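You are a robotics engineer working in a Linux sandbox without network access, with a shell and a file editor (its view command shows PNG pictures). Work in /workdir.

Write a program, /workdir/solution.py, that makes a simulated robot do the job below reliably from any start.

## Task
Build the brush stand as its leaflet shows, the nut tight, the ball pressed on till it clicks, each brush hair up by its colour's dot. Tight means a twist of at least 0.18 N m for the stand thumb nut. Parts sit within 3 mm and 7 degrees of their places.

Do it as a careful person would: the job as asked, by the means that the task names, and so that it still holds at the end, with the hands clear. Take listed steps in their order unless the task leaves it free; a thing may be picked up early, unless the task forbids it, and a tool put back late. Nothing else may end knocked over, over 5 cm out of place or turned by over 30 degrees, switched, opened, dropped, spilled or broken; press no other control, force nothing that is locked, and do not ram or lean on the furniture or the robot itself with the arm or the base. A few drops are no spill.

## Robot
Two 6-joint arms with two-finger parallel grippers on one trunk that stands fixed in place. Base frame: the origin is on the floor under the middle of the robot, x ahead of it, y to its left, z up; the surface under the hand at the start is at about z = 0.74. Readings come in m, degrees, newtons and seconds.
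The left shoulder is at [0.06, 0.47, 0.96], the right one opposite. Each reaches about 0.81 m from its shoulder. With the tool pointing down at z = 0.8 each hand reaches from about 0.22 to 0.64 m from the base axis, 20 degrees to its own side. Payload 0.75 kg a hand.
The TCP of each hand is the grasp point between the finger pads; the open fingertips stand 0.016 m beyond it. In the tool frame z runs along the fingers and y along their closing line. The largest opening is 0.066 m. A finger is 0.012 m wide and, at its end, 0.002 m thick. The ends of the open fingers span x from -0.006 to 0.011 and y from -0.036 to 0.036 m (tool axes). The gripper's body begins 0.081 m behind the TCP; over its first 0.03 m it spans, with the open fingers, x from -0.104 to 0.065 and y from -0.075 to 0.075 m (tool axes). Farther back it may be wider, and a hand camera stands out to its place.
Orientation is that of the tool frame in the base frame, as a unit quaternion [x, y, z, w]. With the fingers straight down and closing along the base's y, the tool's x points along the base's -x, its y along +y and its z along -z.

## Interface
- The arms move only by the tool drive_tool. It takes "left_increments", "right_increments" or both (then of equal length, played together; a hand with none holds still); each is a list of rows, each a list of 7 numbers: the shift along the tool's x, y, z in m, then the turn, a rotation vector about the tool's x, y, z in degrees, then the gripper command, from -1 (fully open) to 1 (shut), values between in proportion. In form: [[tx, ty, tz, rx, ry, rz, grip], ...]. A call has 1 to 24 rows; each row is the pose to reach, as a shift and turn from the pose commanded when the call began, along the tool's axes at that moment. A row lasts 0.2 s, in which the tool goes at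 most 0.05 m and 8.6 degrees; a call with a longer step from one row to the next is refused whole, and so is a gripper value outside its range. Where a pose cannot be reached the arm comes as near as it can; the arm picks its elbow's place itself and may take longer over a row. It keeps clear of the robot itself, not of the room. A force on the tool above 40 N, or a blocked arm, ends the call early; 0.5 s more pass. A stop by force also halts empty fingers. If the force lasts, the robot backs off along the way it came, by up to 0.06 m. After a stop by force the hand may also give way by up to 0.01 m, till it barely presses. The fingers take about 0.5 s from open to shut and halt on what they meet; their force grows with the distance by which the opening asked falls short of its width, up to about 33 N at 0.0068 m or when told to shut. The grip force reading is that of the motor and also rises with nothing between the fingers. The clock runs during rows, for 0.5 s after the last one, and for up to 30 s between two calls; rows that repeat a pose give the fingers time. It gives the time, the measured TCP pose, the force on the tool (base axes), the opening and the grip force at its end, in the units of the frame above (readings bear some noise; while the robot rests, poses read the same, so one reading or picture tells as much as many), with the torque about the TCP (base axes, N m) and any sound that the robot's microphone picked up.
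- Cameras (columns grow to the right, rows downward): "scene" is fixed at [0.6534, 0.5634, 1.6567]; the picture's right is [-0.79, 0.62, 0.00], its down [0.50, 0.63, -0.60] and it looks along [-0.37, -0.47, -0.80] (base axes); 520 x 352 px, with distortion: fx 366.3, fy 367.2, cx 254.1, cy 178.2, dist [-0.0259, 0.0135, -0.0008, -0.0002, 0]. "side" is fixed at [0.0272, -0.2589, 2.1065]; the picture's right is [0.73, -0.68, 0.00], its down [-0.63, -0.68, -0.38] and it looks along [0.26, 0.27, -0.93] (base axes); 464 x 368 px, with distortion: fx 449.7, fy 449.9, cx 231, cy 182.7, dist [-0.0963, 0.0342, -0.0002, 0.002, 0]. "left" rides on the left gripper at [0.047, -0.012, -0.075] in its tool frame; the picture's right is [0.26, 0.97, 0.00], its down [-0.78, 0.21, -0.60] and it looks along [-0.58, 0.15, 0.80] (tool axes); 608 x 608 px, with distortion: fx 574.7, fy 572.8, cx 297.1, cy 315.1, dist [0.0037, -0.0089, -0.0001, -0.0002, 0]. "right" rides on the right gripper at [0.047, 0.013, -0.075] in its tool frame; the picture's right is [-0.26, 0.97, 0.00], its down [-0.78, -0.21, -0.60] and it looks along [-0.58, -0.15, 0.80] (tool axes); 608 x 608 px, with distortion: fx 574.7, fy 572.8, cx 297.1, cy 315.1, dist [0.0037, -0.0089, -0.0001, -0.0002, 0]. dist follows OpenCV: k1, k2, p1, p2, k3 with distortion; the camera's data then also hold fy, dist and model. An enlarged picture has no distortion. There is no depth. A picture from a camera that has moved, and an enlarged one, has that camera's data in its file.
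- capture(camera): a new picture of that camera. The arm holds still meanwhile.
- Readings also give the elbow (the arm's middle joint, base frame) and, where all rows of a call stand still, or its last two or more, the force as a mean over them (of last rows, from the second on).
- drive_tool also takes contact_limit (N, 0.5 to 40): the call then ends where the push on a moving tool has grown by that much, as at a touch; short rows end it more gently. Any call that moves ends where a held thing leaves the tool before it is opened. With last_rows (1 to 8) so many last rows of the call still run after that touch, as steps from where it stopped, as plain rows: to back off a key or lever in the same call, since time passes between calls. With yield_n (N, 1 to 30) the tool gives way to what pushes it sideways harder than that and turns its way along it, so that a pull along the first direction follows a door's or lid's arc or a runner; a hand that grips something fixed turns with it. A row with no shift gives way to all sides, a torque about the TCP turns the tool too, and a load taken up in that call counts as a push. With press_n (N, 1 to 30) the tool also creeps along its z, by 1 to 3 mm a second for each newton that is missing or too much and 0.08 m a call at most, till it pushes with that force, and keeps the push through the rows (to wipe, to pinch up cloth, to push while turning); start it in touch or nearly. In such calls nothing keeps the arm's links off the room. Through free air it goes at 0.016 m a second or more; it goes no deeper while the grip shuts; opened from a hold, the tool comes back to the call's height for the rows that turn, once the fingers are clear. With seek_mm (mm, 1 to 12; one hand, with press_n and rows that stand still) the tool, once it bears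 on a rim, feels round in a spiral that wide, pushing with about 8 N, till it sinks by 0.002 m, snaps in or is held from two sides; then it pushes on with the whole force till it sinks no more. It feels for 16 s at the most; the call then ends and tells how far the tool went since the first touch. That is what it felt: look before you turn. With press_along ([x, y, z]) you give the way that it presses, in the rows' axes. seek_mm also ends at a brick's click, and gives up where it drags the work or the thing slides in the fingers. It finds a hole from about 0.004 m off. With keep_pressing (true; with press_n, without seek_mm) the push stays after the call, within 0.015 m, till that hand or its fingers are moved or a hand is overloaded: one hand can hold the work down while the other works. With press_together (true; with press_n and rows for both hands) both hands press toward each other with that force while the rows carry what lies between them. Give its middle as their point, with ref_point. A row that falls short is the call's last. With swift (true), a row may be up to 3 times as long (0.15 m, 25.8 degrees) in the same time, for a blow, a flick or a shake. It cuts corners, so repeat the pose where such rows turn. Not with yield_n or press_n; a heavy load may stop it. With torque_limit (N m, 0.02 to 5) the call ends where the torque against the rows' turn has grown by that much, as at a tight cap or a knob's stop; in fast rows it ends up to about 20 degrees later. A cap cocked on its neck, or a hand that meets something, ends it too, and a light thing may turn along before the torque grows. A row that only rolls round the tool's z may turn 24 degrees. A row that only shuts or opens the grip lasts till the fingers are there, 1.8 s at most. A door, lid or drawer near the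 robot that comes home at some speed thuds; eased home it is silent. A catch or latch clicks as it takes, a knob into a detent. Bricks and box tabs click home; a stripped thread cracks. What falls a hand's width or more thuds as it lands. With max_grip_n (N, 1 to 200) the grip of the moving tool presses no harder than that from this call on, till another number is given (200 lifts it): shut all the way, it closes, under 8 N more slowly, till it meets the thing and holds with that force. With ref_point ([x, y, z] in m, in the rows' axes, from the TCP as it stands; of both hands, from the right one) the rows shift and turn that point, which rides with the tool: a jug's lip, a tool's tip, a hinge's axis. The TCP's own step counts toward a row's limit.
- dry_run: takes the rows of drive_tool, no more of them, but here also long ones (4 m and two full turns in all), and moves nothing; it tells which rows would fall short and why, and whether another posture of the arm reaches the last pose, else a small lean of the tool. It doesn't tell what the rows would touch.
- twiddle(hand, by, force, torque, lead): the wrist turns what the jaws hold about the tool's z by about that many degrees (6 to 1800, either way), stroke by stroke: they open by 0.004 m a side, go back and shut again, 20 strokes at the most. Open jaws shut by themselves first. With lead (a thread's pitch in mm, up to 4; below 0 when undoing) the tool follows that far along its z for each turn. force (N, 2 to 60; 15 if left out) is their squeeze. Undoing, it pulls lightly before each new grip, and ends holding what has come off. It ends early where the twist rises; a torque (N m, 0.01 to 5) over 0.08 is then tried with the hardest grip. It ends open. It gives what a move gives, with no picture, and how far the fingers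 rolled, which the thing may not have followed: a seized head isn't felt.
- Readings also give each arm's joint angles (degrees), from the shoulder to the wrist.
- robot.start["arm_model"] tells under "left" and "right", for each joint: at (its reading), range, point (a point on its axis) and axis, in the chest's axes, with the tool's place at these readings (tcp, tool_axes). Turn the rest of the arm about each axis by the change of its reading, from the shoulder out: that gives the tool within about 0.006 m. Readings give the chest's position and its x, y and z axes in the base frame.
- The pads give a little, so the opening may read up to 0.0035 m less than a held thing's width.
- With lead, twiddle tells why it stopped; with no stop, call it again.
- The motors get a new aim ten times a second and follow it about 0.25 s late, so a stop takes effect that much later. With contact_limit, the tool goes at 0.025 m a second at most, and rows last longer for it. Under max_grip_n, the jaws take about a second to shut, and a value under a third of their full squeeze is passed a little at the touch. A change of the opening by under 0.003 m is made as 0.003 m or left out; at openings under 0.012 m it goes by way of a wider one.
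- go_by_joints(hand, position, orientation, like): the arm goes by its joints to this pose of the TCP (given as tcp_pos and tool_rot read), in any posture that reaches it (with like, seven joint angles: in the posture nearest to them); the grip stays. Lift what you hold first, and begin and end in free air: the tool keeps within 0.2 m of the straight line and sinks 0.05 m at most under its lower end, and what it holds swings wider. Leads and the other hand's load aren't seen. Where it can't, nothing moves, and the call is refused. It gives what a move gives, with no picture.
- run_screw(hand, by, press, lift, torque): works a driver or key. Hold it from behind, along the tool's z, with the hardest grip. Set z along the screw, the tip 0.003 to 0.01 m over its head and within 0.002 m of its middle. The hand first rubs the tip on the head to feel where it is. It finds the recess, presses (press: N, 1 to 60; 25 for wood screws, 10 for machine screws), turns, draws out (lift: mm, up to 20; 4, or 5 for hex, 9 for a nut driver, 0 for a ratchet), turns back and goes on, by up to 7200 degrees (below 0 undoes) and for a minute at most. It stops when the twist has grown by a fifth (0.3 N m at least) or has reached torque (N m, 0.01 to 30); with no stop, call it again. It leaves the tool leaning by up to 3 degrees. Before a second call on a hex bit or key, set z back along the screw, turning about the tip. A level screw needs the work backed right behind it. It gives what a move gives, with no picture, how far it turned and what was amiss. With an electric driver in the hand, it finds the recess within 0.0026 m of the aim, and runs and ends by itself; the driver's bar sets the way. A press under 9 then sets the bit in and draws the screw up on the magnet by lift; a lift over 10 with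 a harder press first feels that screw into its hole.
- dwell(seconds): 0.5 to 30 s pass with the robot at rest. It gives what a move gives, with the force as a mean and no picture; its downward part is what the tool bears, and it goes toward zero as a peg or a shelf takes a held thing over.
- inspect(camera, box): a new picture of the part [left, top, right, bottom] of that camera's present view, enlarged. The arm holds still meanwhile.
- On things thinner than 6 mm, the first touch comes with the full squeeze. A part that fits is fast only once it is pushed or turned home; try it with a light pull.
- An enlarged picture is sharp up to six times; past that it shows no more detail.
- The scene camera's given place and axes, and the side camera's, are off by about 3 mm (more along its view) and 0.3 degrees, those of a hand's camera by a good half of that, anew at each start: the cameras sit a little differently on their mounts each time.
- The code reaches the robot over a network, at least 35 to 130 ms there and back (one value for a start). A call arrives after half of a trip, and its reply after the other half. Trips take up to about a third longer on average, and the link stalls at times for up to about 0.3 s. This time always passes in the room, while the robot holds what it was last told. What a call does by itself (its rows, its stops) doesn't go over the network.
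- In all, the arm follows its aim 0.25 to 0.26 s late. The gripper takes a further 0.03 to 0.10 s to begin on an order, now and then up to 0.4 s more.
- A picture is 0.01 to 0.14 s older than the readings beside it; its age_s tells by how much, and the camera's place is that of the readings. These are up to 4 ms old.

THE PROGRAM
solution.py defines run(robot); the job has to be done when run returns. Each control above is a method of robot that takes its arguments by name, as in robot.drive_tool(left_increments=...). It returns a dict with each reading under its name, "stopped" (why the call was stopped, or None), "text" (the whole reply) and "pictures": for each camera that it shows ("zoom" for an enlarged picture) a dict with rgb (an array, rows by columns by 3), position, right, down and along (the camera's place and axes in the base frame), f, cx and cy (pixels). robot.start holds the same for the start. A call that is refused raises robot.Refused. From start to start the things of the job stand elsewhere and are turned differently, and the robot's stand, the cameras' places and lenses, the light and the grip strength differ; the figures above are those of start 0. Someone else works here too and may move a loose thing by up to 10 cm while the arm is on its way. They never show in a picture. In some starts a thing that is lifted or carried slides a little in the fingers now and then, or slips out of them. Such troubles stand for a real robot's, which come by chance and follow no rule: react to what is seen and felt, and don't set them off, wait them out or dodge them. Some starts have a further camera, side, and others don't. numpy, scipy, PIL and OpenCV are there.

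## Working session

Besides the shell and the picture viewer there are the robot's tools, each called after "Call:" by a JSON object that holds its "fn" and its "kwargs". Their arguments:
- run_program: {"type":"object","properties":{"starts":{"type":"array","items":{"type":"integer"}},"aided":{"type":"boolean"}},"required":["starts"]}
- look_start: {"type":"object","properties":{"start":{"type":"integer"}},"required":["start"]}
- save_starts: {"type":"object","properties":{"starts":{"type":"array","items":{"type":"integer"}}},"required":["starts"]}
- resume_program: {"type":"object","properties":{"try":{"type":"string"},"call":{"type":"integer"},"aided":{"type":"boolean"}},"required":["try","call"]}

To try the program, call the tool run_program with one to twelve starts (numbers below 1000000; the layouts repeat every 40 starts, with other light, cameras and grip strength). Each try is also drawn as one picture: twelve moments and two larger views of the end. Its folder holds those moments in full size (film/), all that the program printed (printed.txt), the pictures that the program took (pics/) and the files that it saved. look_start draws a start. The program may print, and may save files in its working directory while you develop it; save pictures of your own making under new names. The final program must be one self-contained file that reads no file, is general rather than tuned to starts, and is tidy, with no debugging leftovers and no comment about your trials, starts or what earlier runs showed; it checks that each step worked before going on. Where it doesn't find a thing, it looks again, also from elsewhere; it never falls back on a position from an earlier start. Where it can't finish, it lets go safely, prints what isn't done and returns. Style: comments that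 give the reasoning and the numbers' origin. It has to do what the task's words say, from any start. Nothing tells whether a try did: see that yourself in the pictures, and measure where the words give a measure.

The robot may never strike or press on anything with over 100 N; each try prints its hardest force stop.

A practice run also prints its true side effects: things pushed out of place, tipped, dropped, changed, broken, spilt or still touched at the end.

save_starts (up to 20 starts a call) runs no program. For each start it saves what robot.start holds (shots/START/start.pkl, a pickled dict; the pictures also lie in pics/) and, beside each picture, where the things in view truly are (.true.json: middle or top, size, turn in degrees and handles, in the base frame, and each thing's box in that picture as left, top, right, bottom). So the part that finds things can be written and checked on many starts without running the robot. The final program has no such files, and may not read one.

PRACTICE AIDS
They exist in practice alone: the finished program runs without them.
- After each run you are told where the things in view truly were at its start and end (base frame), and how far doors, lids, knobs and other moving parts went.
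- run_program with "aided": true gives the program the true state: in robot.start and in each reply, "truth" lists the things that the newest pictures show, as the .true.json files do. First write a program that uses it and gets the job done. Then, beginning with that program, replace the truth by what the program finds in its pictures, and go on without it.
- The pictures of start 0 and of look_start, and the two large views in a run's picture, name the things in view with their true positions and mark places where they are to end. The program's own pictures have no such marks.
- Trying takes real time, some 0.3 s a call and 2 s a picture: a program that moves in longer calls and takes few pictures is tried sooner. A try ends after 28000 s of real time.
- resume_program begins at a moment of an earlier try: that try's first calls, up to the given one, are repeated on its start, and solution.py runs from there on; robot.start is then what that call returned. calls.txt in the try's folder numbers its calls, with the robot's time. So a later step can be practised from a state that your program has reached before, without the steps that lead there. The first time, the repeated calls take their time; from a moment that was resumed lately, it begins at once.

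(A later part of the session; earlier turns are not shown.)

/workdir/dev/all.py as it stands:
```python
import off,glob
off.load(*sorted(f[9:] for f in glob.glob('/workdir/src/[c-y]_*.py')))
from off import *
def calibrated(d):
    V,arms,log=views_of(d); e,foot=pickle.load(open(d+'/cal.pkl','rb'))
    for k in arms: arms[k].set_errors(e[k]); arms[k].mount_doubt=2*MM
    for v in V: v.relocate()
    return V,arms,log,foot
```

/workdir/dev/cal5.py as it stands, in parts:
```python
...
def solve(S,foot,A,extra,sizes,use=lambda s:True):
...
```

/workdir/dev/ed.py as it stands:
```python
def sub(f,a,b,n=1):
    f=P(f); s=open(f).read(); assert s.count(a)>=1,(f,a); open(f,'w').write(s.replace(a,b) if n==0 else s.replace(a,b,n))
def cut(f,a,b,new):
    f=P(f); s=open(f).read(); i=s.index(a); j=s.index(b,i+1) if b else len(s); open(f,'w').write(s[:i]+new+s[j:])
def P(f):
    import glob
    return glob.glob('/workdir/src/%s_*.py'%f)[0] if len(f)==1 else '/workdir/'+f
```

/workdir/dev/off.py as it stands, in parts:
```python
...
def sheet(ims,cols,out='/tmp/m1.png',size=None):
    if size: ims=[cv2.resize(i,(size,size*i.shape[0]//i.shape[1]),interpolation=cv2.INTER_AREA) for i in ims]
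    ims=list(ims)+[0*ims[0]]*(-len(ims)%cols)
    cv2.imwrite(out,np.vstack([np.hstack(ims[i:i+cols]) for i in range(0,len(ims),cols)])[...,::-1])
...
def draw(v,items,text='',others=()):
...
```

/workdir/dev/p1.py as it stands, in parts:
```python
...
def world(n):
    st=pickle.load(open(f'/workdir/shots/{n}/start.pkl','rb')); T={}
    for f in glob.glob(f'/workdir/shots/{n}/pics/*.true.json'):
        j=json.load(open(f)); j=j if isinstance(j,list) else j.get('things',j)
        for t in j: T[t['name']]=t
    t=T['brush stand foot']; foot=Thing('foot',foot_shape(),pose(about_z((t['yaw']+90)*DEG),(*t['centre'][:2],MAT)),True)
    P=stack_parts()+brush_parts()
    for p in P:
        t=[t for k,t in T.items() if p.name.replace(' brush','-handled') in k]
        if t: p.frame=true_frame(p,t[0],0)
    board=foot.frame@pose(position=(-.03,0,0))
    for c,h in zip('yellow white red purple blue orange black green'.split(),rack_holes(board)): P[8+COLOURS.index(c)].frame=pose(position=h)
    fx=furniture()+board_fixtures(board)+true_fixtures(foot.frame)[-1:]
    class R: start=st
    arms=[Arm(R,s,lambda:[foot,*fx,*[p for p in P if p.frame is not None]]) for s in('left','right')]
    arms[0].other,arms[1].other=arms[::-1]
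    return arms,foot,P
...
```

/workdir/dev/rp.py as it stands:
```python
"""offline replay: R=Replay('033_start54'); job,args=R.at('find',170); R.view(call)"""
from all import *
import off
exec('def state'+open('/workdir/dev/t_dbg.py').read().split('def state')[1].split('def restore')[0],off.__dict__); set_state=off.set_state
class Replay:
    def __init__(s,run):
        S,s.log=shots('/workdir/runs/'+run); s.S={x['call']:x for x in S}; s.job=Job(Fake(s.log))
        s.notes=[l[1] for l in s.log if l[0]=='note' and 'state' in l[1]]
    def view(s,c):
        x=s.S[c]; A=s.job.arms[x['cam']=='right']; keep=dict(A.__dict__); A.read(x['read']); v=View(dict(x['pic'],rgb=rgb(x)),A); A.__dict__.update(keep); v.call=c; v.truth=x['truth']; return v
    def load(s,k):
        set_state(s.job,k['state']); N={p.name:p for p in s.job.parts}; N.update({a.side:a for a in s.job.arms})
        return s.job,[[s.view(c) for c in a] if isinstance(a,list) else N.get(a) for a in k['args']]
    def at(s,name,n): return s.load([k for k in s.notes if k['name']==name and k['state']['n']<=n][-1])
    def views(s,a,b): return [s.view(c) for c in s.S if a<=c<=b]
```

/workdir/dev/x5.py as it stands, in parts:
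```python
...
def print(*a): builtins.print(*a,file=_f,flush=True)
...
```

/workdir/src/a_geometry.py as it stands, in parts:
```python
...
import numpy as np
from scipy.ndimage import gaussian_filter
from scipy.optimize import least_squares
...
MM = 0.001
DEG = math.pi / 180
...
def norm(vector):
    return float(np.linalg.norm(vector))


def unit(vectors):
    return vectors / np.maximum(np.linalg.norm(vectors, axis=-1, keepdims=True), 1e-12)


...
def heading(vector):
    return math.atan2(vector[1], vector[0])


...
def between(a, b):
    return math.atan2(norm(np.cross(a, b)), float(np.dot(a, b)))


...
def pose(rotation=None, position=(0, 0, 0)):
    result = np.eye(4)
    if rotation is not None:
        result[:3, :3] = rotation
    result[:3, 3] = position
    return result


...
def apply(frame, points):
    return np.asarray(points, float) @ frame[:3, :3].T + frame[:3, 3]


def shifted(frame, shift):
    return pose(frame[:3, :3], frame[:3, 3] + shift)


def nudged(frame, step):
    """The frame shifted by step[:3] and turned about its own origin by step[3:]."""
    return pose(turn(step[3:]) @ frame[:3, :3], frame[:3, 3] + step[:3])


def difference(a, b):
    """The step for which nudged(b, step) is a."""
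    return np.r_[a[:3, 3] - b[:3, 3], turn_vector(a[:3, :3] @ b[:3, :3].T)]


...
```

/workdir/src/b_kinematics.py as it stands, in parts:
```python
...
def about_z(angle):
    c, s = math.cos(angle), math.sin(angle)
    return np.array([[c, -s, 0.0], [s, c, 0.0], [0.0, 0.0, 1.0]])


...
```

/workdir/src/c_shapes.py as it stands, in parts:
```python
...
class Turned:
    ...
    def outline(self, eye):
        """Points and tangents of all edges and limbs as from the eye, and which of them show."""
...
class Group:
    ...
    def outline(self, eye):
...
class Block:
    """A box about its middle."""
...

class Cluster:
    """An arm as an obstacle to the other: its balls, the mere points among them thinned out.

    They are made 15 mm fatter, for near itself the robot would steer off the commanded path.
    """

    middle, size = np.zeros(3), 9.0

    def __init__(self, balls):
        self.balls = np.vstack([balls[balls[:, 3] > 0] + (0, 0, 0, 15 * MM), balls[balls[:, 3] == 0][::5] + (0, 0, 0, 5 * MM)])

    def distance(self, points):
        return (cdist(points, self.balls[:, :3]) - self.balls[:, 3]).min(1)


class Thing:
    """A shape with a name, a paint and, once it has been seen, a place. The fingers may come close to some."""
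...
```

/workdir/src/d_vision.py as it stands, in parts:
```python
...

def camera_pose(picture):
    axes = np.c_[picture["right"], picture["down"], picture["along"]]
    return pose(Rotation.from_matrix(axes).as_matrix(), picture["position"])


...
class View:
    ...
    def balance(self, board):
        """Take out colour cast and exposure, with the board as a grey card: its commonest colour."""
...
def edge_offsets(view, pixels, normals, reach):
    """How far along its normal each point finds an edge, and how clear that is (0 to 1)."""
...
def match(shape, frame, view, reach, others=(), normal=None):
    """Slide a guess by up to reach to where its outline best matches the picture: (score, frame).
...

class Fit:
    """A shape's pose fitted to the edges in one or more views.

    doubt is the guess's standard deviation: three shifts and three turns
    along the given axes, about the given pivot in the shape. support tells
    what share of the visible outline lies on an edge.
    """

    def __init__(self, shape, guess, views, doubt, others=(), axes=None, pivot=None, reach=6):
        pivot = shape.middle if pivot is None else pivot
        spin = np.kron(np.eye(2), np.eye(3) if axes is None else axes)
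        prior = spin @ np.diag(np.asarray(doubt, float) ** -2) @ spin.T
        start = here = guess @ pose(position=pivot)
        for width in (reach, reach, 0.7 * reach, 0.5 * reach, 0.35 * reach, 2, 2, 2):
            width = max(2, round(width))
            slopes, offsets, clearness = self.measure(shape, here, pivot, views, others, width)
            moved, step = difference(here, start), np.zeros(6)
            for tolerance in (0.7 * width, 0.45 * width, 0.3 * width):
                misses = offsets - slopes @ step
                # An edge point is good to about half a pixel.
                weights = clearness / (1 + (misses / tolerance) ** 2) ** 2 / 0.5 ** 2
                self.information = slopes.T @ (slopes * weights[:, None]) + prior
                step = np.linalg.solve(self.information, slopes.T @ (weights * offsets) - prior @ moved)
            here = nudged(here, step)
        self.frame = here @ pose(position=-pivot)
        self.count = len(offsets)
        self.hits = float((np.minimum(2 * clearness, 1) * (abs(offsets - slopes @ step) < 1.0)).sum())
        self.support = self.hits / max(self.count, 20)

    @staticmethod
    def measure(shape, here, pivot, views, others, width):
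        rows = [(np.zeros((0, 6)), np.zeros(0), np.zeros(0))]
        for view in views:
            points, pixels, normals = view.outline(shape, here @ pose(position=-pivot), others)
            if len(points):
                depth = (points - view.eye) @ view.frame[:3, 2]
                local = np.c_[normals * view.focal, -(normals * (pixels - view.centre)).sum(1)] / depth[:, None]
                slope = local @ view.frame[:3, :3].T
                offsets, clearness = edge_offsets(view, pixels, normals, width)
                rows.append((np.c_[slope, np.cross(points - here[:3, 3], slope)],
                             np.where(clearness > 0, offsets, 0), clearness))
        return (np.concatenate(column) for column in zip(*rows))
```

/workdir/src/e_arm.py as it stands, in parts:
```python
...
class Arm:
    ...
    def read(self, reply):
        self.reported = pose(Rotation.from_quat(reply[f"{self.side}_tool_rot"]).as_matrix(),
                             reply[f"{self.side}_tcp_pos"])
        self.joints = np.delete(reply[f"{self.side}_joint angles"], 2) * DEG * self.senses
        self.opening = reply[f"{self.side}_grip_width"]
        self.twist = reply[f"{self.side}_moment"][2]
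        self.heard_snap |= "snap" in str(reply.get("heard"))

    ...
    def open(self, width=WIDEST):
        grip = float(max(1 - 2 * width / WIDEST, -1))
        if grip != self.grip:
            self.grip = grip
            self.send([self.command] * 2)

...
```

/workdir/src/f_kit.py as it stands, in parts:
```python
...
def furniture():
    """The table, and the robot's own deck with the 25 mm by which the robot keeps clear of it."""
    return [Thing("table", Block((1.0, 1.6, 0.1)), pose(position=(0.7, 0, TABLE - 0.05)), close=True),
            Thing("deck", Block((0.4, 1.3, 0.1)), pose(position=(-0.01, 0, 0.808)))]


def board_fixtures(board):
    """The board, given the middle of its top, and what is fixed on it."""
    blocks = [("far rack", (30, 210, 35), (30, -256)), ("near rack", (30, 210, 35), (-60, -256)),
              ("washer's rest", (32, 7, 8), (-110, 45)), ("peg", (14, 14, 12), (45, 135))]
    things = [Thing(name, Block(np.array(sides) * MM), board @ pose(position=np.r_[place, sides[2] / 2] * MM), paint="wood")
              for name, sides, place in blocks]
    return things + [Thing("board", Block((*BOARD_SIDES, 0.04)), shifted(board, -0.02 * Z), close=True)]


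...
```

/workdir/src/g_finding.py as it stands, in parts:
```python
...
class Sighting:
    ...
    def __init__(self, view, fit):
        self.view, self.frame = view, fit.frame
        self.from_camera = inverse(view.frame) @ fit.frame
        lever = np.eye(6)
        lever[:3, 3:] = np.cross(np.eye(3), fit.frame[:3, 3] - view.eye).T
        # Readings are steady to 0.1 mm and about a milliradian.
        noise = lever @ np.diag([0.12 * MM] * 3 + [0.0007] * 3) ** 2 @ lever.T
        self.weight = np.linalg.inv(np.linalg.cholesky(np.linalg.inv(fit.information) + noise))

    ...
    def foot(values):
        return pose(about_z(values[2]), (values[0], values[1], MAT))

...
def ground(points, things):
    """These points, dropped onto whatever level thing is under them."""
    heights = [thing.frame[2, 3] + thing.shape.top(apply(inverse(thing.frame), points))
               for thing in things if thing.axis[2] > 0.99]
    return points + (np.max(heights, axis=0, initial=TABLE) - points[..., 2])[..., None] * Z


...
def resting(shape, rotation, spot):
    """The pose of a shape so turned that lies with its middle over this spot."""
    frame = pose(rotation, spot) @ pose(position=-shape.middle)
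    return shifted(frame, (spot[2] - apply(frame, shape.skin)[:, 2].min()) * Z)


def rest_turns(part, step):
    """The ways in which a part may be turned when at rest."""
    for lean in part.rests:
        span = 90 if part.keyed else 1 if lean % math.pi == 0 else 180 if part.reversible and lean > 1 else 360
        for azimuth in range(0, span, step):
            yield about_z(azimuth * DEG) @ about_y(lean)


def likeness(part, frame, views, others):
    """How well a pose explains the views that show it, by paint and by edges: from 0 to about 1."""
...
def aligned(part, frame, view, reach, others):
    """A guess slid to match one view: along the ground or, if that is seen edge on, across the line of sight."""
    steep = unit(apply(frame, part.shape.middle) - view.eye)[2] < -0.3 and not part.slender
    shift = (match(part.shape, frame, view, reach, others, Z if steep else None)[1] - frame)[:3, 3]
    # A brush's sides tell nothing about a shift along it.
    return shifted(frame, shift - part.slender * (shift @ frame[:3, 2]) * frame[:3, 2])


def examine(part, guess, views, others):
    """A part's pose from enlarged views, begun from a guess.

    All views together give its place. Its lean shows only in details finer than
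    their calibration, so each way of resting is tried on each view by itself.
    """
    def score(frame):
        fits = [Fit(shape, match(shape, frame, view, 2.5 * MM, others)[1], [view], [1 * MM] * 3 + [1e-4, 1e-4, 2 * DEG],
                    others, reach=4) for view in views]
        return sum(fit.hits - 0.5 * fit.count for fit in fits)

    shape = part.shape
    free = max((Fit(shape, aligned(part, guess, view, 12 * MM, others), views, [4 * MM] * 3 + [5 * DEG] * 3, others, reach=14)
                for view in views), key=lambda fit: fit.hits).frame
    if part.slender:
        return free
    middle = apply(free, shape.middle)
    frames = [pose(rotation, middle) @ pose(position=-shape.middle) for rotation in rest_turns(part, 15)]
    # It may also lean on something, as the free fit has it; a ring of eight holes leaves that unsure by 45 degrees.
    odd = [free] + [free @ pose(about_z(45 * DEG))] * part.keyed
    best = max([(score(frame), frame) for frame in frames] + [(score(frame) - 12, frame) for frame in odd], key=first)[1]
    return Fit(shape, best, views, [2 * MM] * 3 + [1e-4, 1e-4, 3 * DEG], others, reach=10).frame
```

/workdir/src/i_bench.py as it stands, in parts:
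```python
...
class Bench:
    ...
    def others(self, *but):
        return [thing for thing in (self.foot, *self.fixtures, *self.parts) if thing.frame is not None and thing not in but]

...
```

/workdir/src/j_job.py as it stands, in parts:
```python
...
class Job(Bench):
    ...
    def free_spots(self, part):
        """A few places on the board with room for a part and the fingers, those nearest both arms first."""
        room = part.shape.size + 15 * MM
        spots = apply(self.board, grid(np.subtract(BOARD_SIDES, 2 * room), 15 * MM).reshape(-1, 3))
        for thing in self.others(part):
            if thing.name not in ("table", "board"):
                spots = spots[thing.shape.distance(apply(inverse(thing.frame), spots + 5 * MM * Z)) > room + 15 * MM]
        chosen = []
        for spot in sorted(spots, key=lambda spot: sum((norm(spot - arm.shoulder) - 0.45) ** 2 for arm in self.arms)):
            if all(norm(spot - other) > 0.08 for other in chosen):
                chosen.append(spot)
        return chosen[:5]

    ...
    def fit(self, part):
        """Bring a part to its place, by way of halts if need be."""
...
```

View /tmp/m1.png

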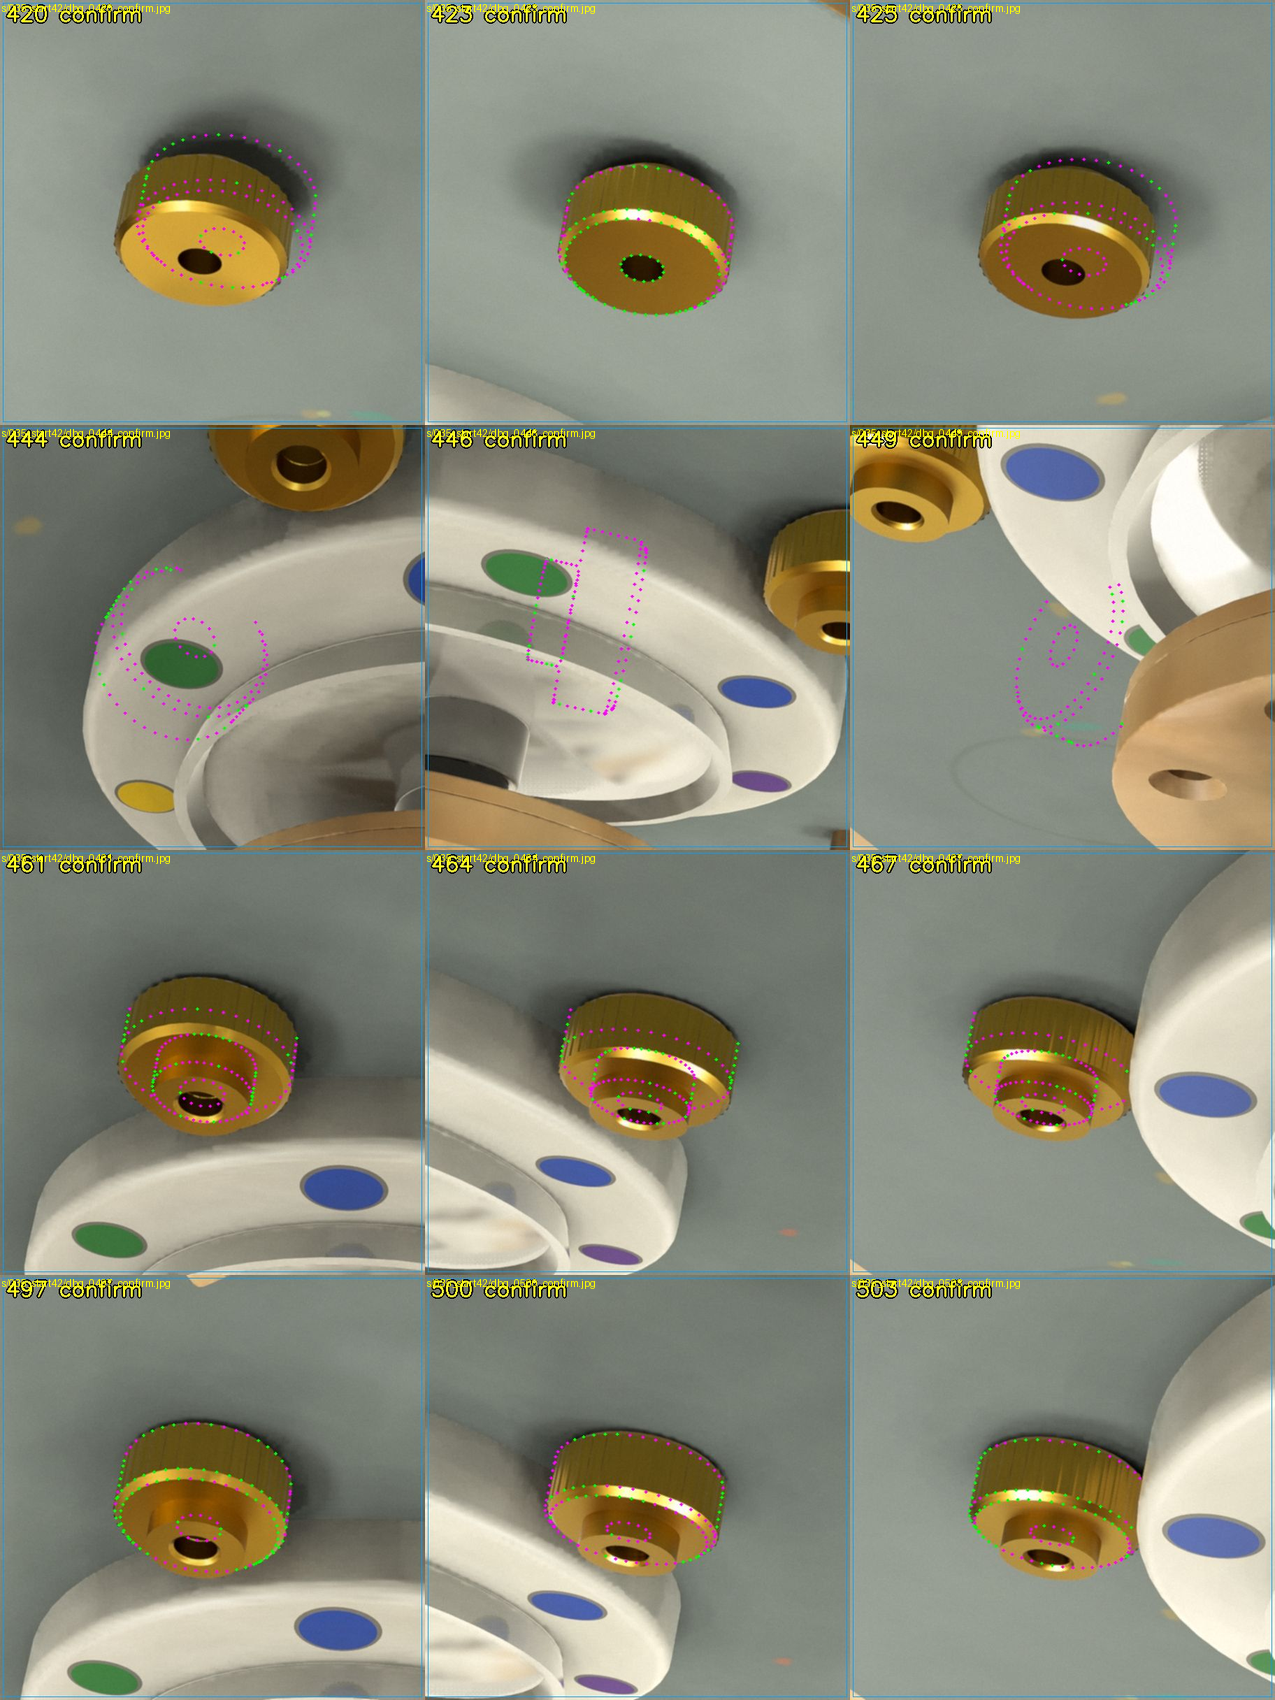

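```bash
cd /workdir && cp -r src src_bak_0900 && cat > /tmp/e1.py <<'EOF'
from ed import *
cut('d','class Fit:',None,'''class Fit:
    """A shape's pose fitted to the edges in one or more views.

    doubt is the guess's standard deviation: three shifts and three turns
    along the given axes, about the given pivot in the shape. Views from unlike
    postures disagree by more than a pixel; if slips gives for each how far
    from the guess it shows the shape, each keeps a small shift of its own.
    support tells what share of the visible outline lies on an edge.
    """

    def __init__(self, shape, guess, views, doubt, others=(), axes=None, pivot=None, reach=6, slips=None):
        pivot = shape.middle if pivot is None else pivot
        spin = np.kron(np.eye(2), np.eye(3) if axes is None else axes)
        slack, slips = (1e-6, np.zeros((len(views), 3))) if slips is None else (CALIBRATION, np.array(slips))
        prior = block_diag(spin @ np.diag(np.asarray(doubt, float) ** -2) @ spin.T, np.eye(slips.size) / slack ** 2)
        start = here = guess @ pose(position=pivot)
        for width in (reach, reach, 0.7 * reach, 0.5 * reach, 0.35 * reach, 2, 2, 2):
            width = max(2, round(width))
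            slopes, offsets, clearness = zip(*(self.measure(shape, shifted(here, slip), pivot, view, others, width)
                                               for view, slip in zip(views, slips)))
            slopes = np.c_[np.vstack(slopes), block_diag(*(slope[:, :3] for slope in slopes))]
            offsets, clearness = np.concatenate(offsets), np.concatenate(clearness)
            moved, step = np.r_[difference(here, start), slips.ravel()], np.zeros(len(prior))
            for tolerance in (0.7 * width, 0.45 * width, 0.3 * width):
                misses = offsets - slopes @ step
                # An edge point is good to about half a pixel.
                weights = clearness / (1 + (misses / tolerance) ** 2) ** 2 / 0.5 ** 2
                information = slopes.T @ (slopes * weights[:, None]) + prior
                step = np.linalg.solve(information, slopes.T @ (weights * offsets) - prior @ moved)
            here, slips = nudged(here, step[:6]), slips + step[6:].reshape(-1, 3)
        self.frame, self.information = here @ pose(position=-pivot), information[:6, :6]
        self.count, self.slip = len(offsets), np.linalg.norm(slips, axis=1).max()
        self.hits = float((np.minimum(2 * clearness, 1) * (abs(offsets - slopes @ step) < 1.0)).sum())
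        self.support = self.hits / max(self.count, 20)

    @staticmethod
    def measure(shape, here, pivot, view, others, width):
        """For each point of the outline: how its offset changes with the pose, that offset, and its clearness."""
        points, pixels, normals = view.outline(shape, here @ pose(position=-pivot), others)
        if not len(points):
            return np.zeros((0, 6)), np.zeros(0), np.zeros(0)
        depth = (points - view.eye) @ view.frame[:3, 2]
        local = np.c_[normals * view.focal, -(normals * (pixels - view.centre)).sum(1)] / depth[:, None]
        slope = local @ view.frame[:3, :3].T
        offsets, clearness = edge_offsets(view, pixels, normals, width)
        return np.c_[slope, np.cross(points - here[:3, 3], slope)], np.where(clearness > 0, offsets, 0), clearness


''')
sub('a','from scipy.ndimage','from scipy.linalg import block_diag\nfrom scipy.ndimage')
sub('d','def camera_pose','''# After calibration, views from unlike postures scatter by about this much.
CALIBRATION = 0.6 * MM


def camera_pose''')
sub('c','class Cluster:','''class Slab(Block):
    """A box that things lie on. It hides nothing, so a guess that is a little low keeps its whole outline."""

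    def hides(self, points, eye):
        return np.zeros(len(points), bool)


class Cluster:''')
sub('f','Thing("table", Block(','Thing("table", Slab(')
sub('f','Thing("board", Block(','Thing("board", Slab(')
sub('j','if thing.name not in ("table", "board"):','if not isinstance(thing.shape, Slab):')
cut('g','def examine(',None,'''def matched(shape, guess, views, reach, others):
    """How well a guess can be slid to match each view by itself, in all, and the shift that each takes."""
    scores, frames = zip(*(match(shape, guess, view, reach, others) for view in views))
    return sum(scores), [(frame - guess)[:3, 3] for frame in frames]


def examine(part, guess, views, others):
    """A part's pose from enlarged views of where it is guessed to be. Every way of resting is tried."""
    def fitted(frame, slips, lean):
        return Fit(shape, frame, views, [10 * MM] * 3 + [lean, lean, 5 * DEG], others, reach=7, slips=slips)

    def merit(fit):
        return fit.hits - 0.4 * fit.count - (fit.slip / CALIBRATION) ** 2

    shape = part.shape
    if part.slender:
        return fitted(guess, [(aligned(part, guess, view, 12 * MM, others) - guess)[:3, 3] for view in views], 5 * DEG).frame
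    frames = [pose(rotation, apply(guess, shape.middle)) @ pose(position=-shape.middle)
              for rotation in (guess[:3, :3], *rest_turns(part, 15))]
    tries = [(*matched(shape, frame, views, 14 * MM, others), frame) for frame in frames]
    fits = [fitted(frame, slips, 1e-4) for _, slips, frame in sorted(tries[1:], key=first, reverse=True)[:16]]
    best = max(fits, key=merit)
    # It may also lean on something. A ring of eight holes leaves such a disc's turn unsure by 45 degrees.
    odd = [fitted(frame, matched(shape, frame, views, 14 * MM, others)[1], 10 * DEG) for frame in (best.frame, guess)]
    frame = max(odd, key=merit).frame @ pose(about_z(45 * DEG))
    odd.append(fitted(frame, matched(shape, frame, views, 3 * MM, others)[1], 10 * DEG))
    if merit(leaning := max(odd, key=merit)) > merit(best) + 0.15 * best.count:
        return leaning.frame
    seated = resting(shape, best.frame[:3, :3], ground(apply(best.frame, shape.middle), others))
    return seated if abs(seated - best.frame)[2, 3] < 2.5 * MM else best.frame


''')
EOF
./py /tmp/e1.py
cat > dev/ex1.py <<'EOF'
"""replay all confirm calls of some runs through examine"""
from rp import *
import off
def truth_of(R,c,p):
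    T={}
    for l in R.log:
        if l[0]!='note' and l[2].get('call',0)<=c:
            for t in l[2].get('truth') or (): T[t['name']]=t
    t=[t for k,t in T.items() if p.name.replace(' brush','-handled') in k]
    return (t[0] if t else None),T.get('brush stand foot')
F=[]; _fit=Fit.__init__
def _f(s,*a,**k): _fit(s,*a,**k); F.append(s)
Fit.__init__=_f
ims=[]
for arg in sys.argv[1:]:
    run,_,only=arg.partition(':'); R=Replay(run)
    for k in R.notes:
        if k['name']!='confirm' or (only and only not in k['args'][0]): continue
        job,(p,)=R.load(k); n=k['state']['n']
        if p.frame is None: continue
        cs=[c for c in R.S if c>n][:3]; V=[R.view(c) for c in cs]
        for v in V: v.balance(job.board)
        O=job.others(p); t0=time.time(); F.clear(); fr=examine(p,p.frame,V,O); dt=time.time()-t0
        f=[f for f in F if np.allclose(f.frame[:3,:3],fr[:3,:3])][-1]
        t,ft=truth_of(R,cs[-1],p); o=(job.foot.frame[:3,3]-ft['centre'])*(1,1,0) if ft else 0
        print(run,cs[-1],'%-12s'%p.name,'sup %.2f/%d slip %.1f like %.2f lean %.0f az %.0f'%(f.support,f.count,f.slip*1e3,likeness(p,fr,V,O),between(fr[:3,2],Z)/DEG,heading(fr[:,2 if fr[2,2]<.99 else 0])/DEG),'snap %.1f'%((fr-f.frame)[2,3]*1e3),t and ('T',t['tilt'],t['yaw'],((apply(fr,p.shape.middle)-o-t['centre'])*1e3).round(1)),'%.0fs'%dt,'odd %.2f'%max(x.support for x in F[-3:]))
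        if only: ims+=[draw(v,[(p.shape,Fit(p.shape,match(p.shape,fr,v,.002,O)[1],[v],[.001]*3+[1e-4]*3,O).frame)],str(v.call),O) for v in V]
if ims: sheet(ims[:18],6 if len(ims)>9 else 3,size=320 if len(ims)>9 else 400)
EOF
./py dev/ex1.py 035_start42 > /tmp/o1.txt & ./py dev/ex1.py 035_start3 035_start54; wait; cat /tmp/o1.txt
```

```text
035_start3 74 drip dish    sup 0.77/1002 slip 0.6 like 1.16 lean 0 az 1 snap -0.3 ('T', 0, -90.0, array([-0.7, -0.6,  0. ])) 1s odd 0.76
035_start3 119 short sleeve sup 0.94/370 slip 0.3 like 1.41 lean 0 az 0 snap 0.2 ('T', 0, -91.0, array([-1.2, -0.2,  0. ])) 1s odd 0.95
035_start3 165 socket disc  sup 0.83/1007 slip 0.4 like 0.85 lean 0 az 52 snap 0.0 ('T', 0, 142.0, array([-2.2, -1.1,  0.1])) 1s odd 0.83
035_start3 248 long sleeve  sup 0.78/272 slip 0.7 like 1.19 lean 90 az -0 snap 0.3 ('T', 90, 89.0, array([-0.7, -0. ,  0.2])) 1s odd 0.79
035_start3 277 long sleeve  sup 0.63/382 slip 1.0 like 1.31 lean 0 az -0 snap 0.8 ('T', 180, -97.0, array([-1., -0.,  0.])) 1s odd 0.64
035_start3 318 guide disc   sup 0.61/1197 slip 0.5 like 1.10 lean 0 az -3 snap 0.2 ('T', 0, -93.0, array([-1.8, -0.3,  0. ])) 1s odd 0.60
035_start3 360 washer       sup 0.97/91 slip 0.0 like 1.19 lean 0 az 0 snap -0.1 ('T', 0, -90.0, array([ 0.1, -1.2,  0.5])) 0s odd 1.00
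035_start3 360 washer       sup 0.97/91 slip 0.0 like 1.19 lean 0 az 0 snap -0.1 ('T', 0, -90.0, array([ 0.1, -1.2,  0.5])) 0s odd 1.00
035_start3 388 washer       sup 0.95/266 slip 0.6 like 1.42 lean 0 az -0 snap 0.0 ('T', 0, -90.0, array([ 0.2, -0.6,  0.5])) 0s odd 0.95
035_start3 422 thumb nut    sup 0.78/413 slip 0.4 like 1.20 lean 0 az 0 snap -0.2 ('T', 0, -90.0, array([ 0. , -0.7,  0. ])) 1s odd 0.81
035_start3 462 thumb nut    sup 0.79/406 slip 0.9 like 1.10 lean 0 az -0 snap 0.0 ('T', 0, -92.0, array([ 0.5, -0.2,  0.3])) 2s odd 0.79
035_start3 716 ball         sup 0.70/290 slip 1.4 like 1.23 lean 0 az 3 snap -1.0 None 2s odd 0.72
035_start3 726 ball         sup 0.74/293 slip 1.7 like 1.15 lean 0 az -1 snap -0.8 None 2s odd 0.76
035_start3 744 ball         sup 0.68/290 slip 1.6 like 1.21 lean 0 az 4 snap -1.1 None 2s odd 0.68
035_start3 853 white brush  sup 0.57/433 slip 3.9 like 0.35 lean 1 az 0 snap 0.0 ('T', 180, -90.0, array([5.1, 0.8, 3.9])) 0s odd 0.57
035_start3 895 white brush  sup 0.71/429 slip 2.1 like 0.65 lean 0 az -0 snap 0.0 ('T', 180, -90.0, array([0.2, 0.1, 0.8])) 0s odd 0.71
035_start3 909 white brush  sup 0.55/427 slip 3.2 like 0.29 lean 5 az -0 snap 0.0 ('T', 180, -90.0, array([ 1.1, -0.3,  4.1])) 0s odd 0.55
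035_start3 926 white brush  sup 0.73/431 slip 1.9 like 0.59 lean 0 az -0 snap 0.0 ('T', 180, -90.0, array([-0.3,  1. ,  0.8])) 0s odd 0.73
035_start3 940 white brush  sup 0.59/432 slip 2.9 like 0.42 lean 1 az -0 snap 0.0 ('T', 180, -90.0, array([ 5.4, -0.5,  2.8])) 0s odd 0.59
035_start3 954 white brush  sup 0.79/437 slip 3.3 like 0.62 lean 0 az -0 snap 0.0 ('T', 180, -90.0, array([-0.5, -0.5,  5.2])) 0s odd 0.79
035_start54 74 drip dish    sup 0.74/1007 slip 0.4 like 1.15 lean 0 az 1 snap 0.0 ('T', 0, -89.0, array([-0.6,  0.3,  0. ])) 1s odd 0.73
035_start54 120 short sleeve sup 0.91/383 slip 0.3 like 1.19 lean 0 az 0 snap -0.2 ('T', 0, 27.0, array([ 0.4, -0.5,  0. ])) 1s odd 0.92
035_start54 137 short sleeve sup 0.03/306 slip 0.6 like 0.03 lean 35 az 26 snap 0.0 ('T', 0, 22.0, array([-110. ,   20.8,   18. ])) 1s odd 0.16
035_start54 154 short sleeve sup 0.94/382 slip 0.2 like 1.21 lean 0 az -0 snap -0.3 ('T', 0, 22.0, array([-0.1,  0. ,  0. ])) 1s odd 0.94
035_start54 192 short sleeve sup 0.91/382 slip 0.4 like 1.36 lean 0 az 0 snap -0.1 ('T', 0, 22.0, array([-0.1,  0. ,  0. ])) 1s odd 0.92
035_start54 201 short sleeve sup 0.93/382 slip 0.3 like 1.45 lean 0 az 0 snap -0.2 ('T', 0, 22.0, array([-0.3,  0.1,  0. ])) 1s odd 0.93
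035_start54 210 short sleeve sup 0.92/383 slip 0.4 like 1.47 lean 0 az 0 snap -0.3 ('T', 0, 22.0, array([-0.2,  0. ,  0. ])) 1s odd 0.92
035_start54 219 short sleeve sup 0.92/370 slip 0.4 like 1.36 lean 0 az 0 snap -0.2 ('T', 0, 22.0, array([-0.2,  0.1,  0. ])) 1s odd 0.93
035_start42 75 drip dish    sup 0.79/1019 slip 0.3 like 1.21 lean 0 az 38 snap 0.2 ('T', 0, 127.0, array([-3.7, -2.2,  0. ])) 1s odd 0.80
035_start42 125 short sleeve sup 0.95/100 slip 0.5 like 0.00 lean 0 az -0 snap -0.0 ('T', 0, 7.0, array([-3.2,  0.3,  0. ])) 1s odd 0.97
035_start42 142 short sleeve sup 0.92/95 slip 0.2 like 0.00 lean 0 az 0 snap 0.0 ('T', 0, 7.0, array([-3.5,  0.2,  0. ])) 1s odd 0.90
035_start42 177 short sleeve sup 0.93/358 slip 0.7 like 1.36 lean 0 az -0 snap 0.2 ('T', 0, 7.0, array([-3.5, -0.1,  0. ])) 1s odd 0.94
035_start42 220 socket disc  sup 0.81/1009 slip 0.3 like 0.94 lean 0 az 18 snap 0.3 ('T', 0, -73.0, array([-6.2, -0.3,  0.5])) 1s odd 0.81
035_start42 265 long sleeve  sup 0.23/208 slip 0.6 like 0.06 lean 35 az 135 snap 0.0 ('T', 90, 88.0, array([ -33.6, -145.5,   17.7])) 1s odd 0.41
035_start42 285 long sleeve  sup 0.70/356 slip 1.1 like 1.14 lean 90 az -2 snap -0.4 ('T', 90, 88.0, array([ 0.4, -4.1,  0.2])) 1s odd 0.80
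035_start42 314 long sleeve  sup 0.65/383 slip 1.3 like 1.27 lean 0 az -0 snap 0.6 ('T', 180, 31.0, array([ 1.2, -2.5,  0. ])) 1s odd 0.64
035_start42 355 guide disc   sup 0.62/1209 slip 0.4 like 1.06 lean 0 az -4 snap 0.3 ('T', 0, 175.0, array([-5. ,  1.6,  0. ])) 1s odd 0.62
035_start42 392 washer       sup 0.94/271 slip 0.2 like 1.44 lean 0 az 0 snap 0.1 ('T', 0, -90.0, array([-1.5, -2.4,  0.5])) 0s odd 0.94
035_start42 425 thumb nut    sup 0.79/429 slip 0.5 like 1.36 lean 0 az -0 snap -0.4 ('T', 0, -90.0, array([ 0.2, -2.5,  0. ])) 1s odd 0.78
035_start42 449 thumb nut    sup 0.19/317 slip 5.4 like 0.09 lean 42 az 28 snap 0.0 ('T', 180, 19.0, array([ 27.7, -32.3,  10.9])) 2s odd 0.20
035_start42 467 thumb nut    sup 0.67/527 slip 0.7 like 1.12 lean 180 az -56 snap -0.4 ('T', 180, 19.0, array([-1. , -1.9,  0. ])) 1s odd 0.68
035_start42 503 thumb nut    sup 0.66/528 slip 0.8 like 1.15 lean 180 az -51 snap -0.2 ('T', 180, 19.0, array([-1. , -2.1,  0. ])) 1s odd 0.66
035_start42 512 thumb nut    sup 0.64/537 slip 0.7 like 1.14 lean 180 az -33 snap -0.5 ('T', 180, 19.0, array([-0.9, -1.8,  0. ])) 1s odd 0.65
035_start42 522 thumb nut    sup 0.68/529 slip 0.7 like 1.15 lean 180 az -16 snap -0.4 ('T', 180, 19.0, array([-0.7, -1.9,  0. ])) 1s odd 0.68
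035_start42 532 thumb nut    sup 0.69/526 slip 0.6 like 1.11 lean 180 az -74 snap -0.3 ('T', 180, 19.0, array([-0.7, -1.8,  0. ])) 1s odd 0.69
```

```bash
cd /workdir && cat > /tmp/e1.py <<'EOF'
from ed import *
cut('d','class Fit:','        start = here = guess','''class Fit:
    """A shape's pose fitted to the edges in one or more views.

    doubt is the guess's standard deviation: three shifts and three turns
    along the given axes, about the given pivot in the shape. support tells
    what share of the visible outline lies on an edge.

    Each view may show the shape shifted a little. Along the line of sight that
    is because its radius is known only to 0.15 mm. Across it, it is allowed
    if slips gives the shifts to begin with, as views from unlike postures need.
    """

    def __init__(self, shape, guess, views, doubt, others=(), axes=None, pivot=None, reach=6, slips=None):
        pivot = shape.middle if pivot is None else pivot
        spin = np.kron(np.eye(2), np.eye(3) if axes is None else axes)
        slack, slips = (0.01 * MM, np.zeros((len(views), 3))) if slips is None else (CALIBRATION, np.array(slips))
        sights = np.array([apply(guess, shape.middle) - view.eye for view in views])
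        prior = block_diag(spin @ np.diag(np.asarray(doubt, float) ** -2) @ spin.T,
                           *(np.linalg.inv(slack ** 2 * np.eye(3) + np.outer(depth, depth)) for depth in sights * 0.15 * MM / shape.radius))
''')
sub('d','''        self.frame, self.information = here @ pose(position=-pivot), information[:6, :6]
        self.count, self.slip = len(offsets), np.linalg.norm(slips, axis=1).max()''','''        self.frame, self.covariance = here @ pose(position=-pivot), np.linalg.inv(information)[:6, :6]
        self.count, self.slip = len(offsets), np.linalg.norm(np.cross(slips, unit(sights)), axis=1).max()''')
sub('g','np.linalg.inv(fit.information) + noise','fit.covariance + noise')
EOF
./py /tmp/e1.py
cat > dev/ex2.py <<'EOF'
"""replay measure and watch calls; errors against truth"""
exec(open('/workdir/dev/ex1.py').read().split('ims=[]')[0])
for arg in sys.argv[2:]:
    run,_,only=arg.partition(':'); R=Replay(run)
    for k in R.notes:
        if k['name']!=sys.argv[1]: continue
        job,a=R.load(k); n=k['state']['n']; F.clear()
        p=a[0] if k['name']=='measure' else a[0].load
        if only not in p.name: continue
        try: getattr(job,k['name'])(*a[:2],*([.006] if k['name']=='measure' else []))
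        except Trouble as e: print(n,e); continue
        fr=p.frame; f=[f for f in F if f.frame is fr][-1]
        t,ft=truth_of(R,n,p); o=(job.foot.frame[:3,3]-ft['centre'])*(1,1,0) if ft else 0
        print(n,'%-12s'%p.name,len(a[1]),'%.2f/%d lean %.1f'%(f.support,f.count,between(fr[:3,2],Z)/DEG),t and (t['tilt'],((apply(fr,p.shape.middle)-o-t['centre'])*1e3).round(1).tolist()))
EOF
./py dev/ex1.py 035_start3:ball 035_start3:brush ;  ./py dev/ex2.py measure 035_start3:brush;  ./py dev/ex2.py watch 035_start3:brush; grep -A30 "PLAN white" runs/035_start3/out.txt | head -0; grep "watch" runs/035_start3/out.txt | tail -14
```

```text
035_start3 716 ball         sup 0.69/290 slip 0.4 like 1.20 lean 0 az 3 snap -0.2 None 2s odd 0.77
035_start3 726 ball         sup 0.76/293 slip 0.3 like 1.16 lean 0 az -1 snap 0.2 None 2s odd 0.77
035_start3 744 ball         sup 0.70/290 slip 0.5 like 1.19 lean 0 az 4 snap -0.1 None 2s odd 0.70
035_start3 853 white brush  sup 0.61/433 slip 3.6 like 0.37 lean 1 az 0 snap 0.0 ('T', 180, -90.0, array([5.3, 0.1, 3.7])) 0s odd 0.61
035_start3 895 white brush  sup 0.78/433 slip 1.0 like 0.69 lean 0 az -0 snap 0.0 ('T', 180, -90.0, array([ 1. ,  0.1, -1.1])) 0s odd 0.78
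035_start3 909 white brush  sup 0.54/431 slip 3.1 like 0.30 lean 5 az -0 snap 0.0 ('T', 180, -90.0, array([ 1.5, -0.8,  4. ])) 0s odd 0.54
035_start3 926 white brush  sup 0.77/435 slip 0.3 like 0.67 lean 0 az -0 snap 0.0 ('T', 180, -90.0, array([ 1. ,  0.3, -1.4])) 0s odd 0.77
035_start3 940 white brush  sup 0.57/438 slip 2.6 like 0.39 lean 1 az -0 snap 0.0 ('T', 180, -90.0, array([ 5.6, -1.4,  2.6])) 0s odd 0.57
035_start3 954 white brush  sup 0.79/441 slip 1.2 like 0.66 lean 0 az -0 snap 0.0 ('T', 180, -90.0, array([1. , 0.1, 3.3])) 0s odd 0.79
807 black brush  1 0.88/80 lean 1.6 (179, [1.3, 0.5, 0.6])
810 black brush  2 0.85/169 lean 1.6 (179, [2.6, -0.1, -0.6])
838 black brush  2 0.72/203 lean 0.0 (180, [-0.3, 0.4, 0.3])
843 white brush  1 0.75/77 lean 2.0 (180, [2.2, -0.8, -0.1])
857 white brush  1 0.72/79 lean 4.1 (180, [2.0, -0.6, 0.6])
899 white brush  1 0.78/76 lean 4.1 (180, [1.6, -0.1, 0.2])
930 white brush  1 0.77/78 lean 3.7 (180, [1.8, -0.5, 0.6])
944 white brush  1 0.74/79 lean 4.3 (180, [2.6, -0.9, 0.9])
958 white brush  1 0.73/76 lean 0.8 (180, [1.9, -0.5, 2.3])
964 purple brush 1 0.89/93 lean 1.1 (178, [0.9, 0.2, 0.1])
967 purple brush 2 0.75/192 lean 1.2 (178, [0.6, 1.0, -0.3])
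993 purple brush 2 0.85/228 lean 0.1 (180, [-0.3, 0.0, -0.8])
997 red brush    1 0.73/104 lean 0.6 (178, [1.5, 0.1, 0.1])
1000 red brush    2 0.79/219 lean 1.7 (178, [1.3, 0.4, 1.2])
1025 red brush    2 0.83/216 lean 0.0 (180, [0.2, 1.0, -0.2])
1030 blue brush   1 0.81/93 lean 1.8 (178, [1.1, 0.5, 0.1])
1033 blue brush   2 0.72/196 lean 1.5 (178, [2.0, -3.5, 1.8])
1060 blue brush   2 0.76/236 lean 0.6 (180, [-0.4, 0.1, -0.6])
1065 orange brush 1 0.80/94 lean 0.9 (178, [2.4, -0.6, 0.3])
1068 orange brush 2 0.84/199 lean 2.3 (178, [6.0, -3.2, -2.2])
1093 orange brush 2 0.74/200 lean 1.4 (179, [-0.1, 0.6, -0.8])
1098 green brush  1 0.83/80 lean 3.4 (178, [-0.1, 0.3, 0.5])
1101 green brush  2 0.70/172 lean 4.1 (178, [1.6, -3.3, 2.6])
1129 green brush  2 0.70/207 lean 0.9 (180, [-0.1, 0.1, -1.1])
1135 yellow brush 1 0.89/87 lean 2.0 (180, [0.9, 0.8, -0.9])
1138 yellow brush 2 0.86/187 lean 1.0 (180, [5.9, 1.3, -0.4])
1163 yellow brush 2 0.84/196 lean 0.4 (180, [-0.2, 0.4, -0.8])
818 black brush  2 0.83/171 lean 4.2 (176, [-0.2, 0.7, -0.1])
826 black brush  2 0.78/196 lean 0.0 (180, [-0.7, 1.1, -1.1])
975 purple brush 2 0.74/171 lean 3.9 (176, [-0.3, 0.6, -0.9])
981 purple brush 2 0.73/198 lean 0.1 (180, [-0.5, 0.3, -2.6])
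1007 red brush    2 0.82/172 lean 3.1 (177, [-0.0, 0.1, -0.9])
1013 red brush    2 0.76/189 lean 0.2 (180, [-0.5, 0.8, 0.2])
1040 blue brush   2 0.65/163 lean 1.9 (178, [-0.4, -0.0, 0.1])
1048 blue brush   2 0.63/191 lean 0.2 (180, [-1.1, 0.7, -1.0])
1075 orange brush 2 0.79/150 lean 2.8 (177, [0.1, 0.0, -0.5])
1081 orange brush 2 0.74/171 lean 0.3 (180, [-0.5, 0.2, -0.5])
1109 green brush  2 0.75/168 lean 2.2 (178, [-0.3, 0.2, 0.6])
1117 green brush  2 0.71/188 lean 0.9 (179, [-0.8, -0.2, -1.6])
1145 yellow brush 2 0.79/148 lean 2.1 (178, [-0.7, -0.0, -1.2])
1151 yellow brush 2 0.77/166 lean 0.8 (179, [-0.1, -0.0, -0.2])
[818]   watch 0.84/173 SLID [ 4.9  0.7 -2.9] [-0.   4.2  0.3] err [-0.3, 0.6, -0.6] lean 4/T176
[826]   watch 0.72/196  [ 0.6 -0.4  0.8] [ 0.   0.  -0.5] err [-0.7, 1.1, -1.0] lean 0/T180
[975]   watch 0.78/170  [ 4.2  1.3 -1.3] [-0.1  3.8  0.5] err [-0.3, 0.6, -0.8] lean 4/T176
[981]   watch 0.74/198  [ 1.4 -0.6  1. ] [ 0.1  0.  -0.3] err [-0.6, 0.3, -2.5] lean 0/T180
[1007]   watch 0.75/171 SLID [ 4.2  0.9 -3.2] [-0.1  3.1  0.6] err [0.1, 0.1, 0.4] lean 3/T177
[1013]   watch 0.78/189  [ 0.1 -0.5  0.6] [ 0.  -0.  -0.3] err [-0.5, 0.8, 0.6] lean 0/T180
[1040]   watch 0.70/165  [ 1.7  0.5 -0.4] [-0.   1.8  0. ] err [-0.9, 0.2, 0.0] lean 2/T178
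[1048]   watch 0.67/188  [ 1.3 -1.2  0.7] [ 0.1  0.3 -0.7] err [-1.0, 0.6, -0.8] lean 1/T180
[1075]   watch 0.82/149 SLID [ 3.8  0.4 -3.7] [-0.   2.1  0.1] err [0.2, 0.1, 0.4] lean 2/T177
[1081]   watch 0.78/169  [-0.3  0.4 -0.3] [ 0.  -0.1  0. ] err [-0.5, 0.2, 0.2] lean 0/T180
[1109]   watch 0.75/170  [ 3.3 -1.9 -0.6] [ 0.2  2.2 -1.6] err [-0.4, 0.1, -0.3] lean 3/T178
[1117]   watch 0.74/188  [ 1.  -0.3  0.6] [0.  0.  0.1] err [-0.7, -0.3, -1.3] lean 0/T179
[1145]   watch 0.80/149  [ 0.1 -0.8 -2.6] [ 0.   1.3 -0.7] err [-0.7, 0.0, 0.1] lean 2/T178
[1151]   watch 0.74/166  [0.2 0.1 0.1] [-0.  -0.1  0.1] err [-0.1, 0.0, 0.0] lean 0/T179
```

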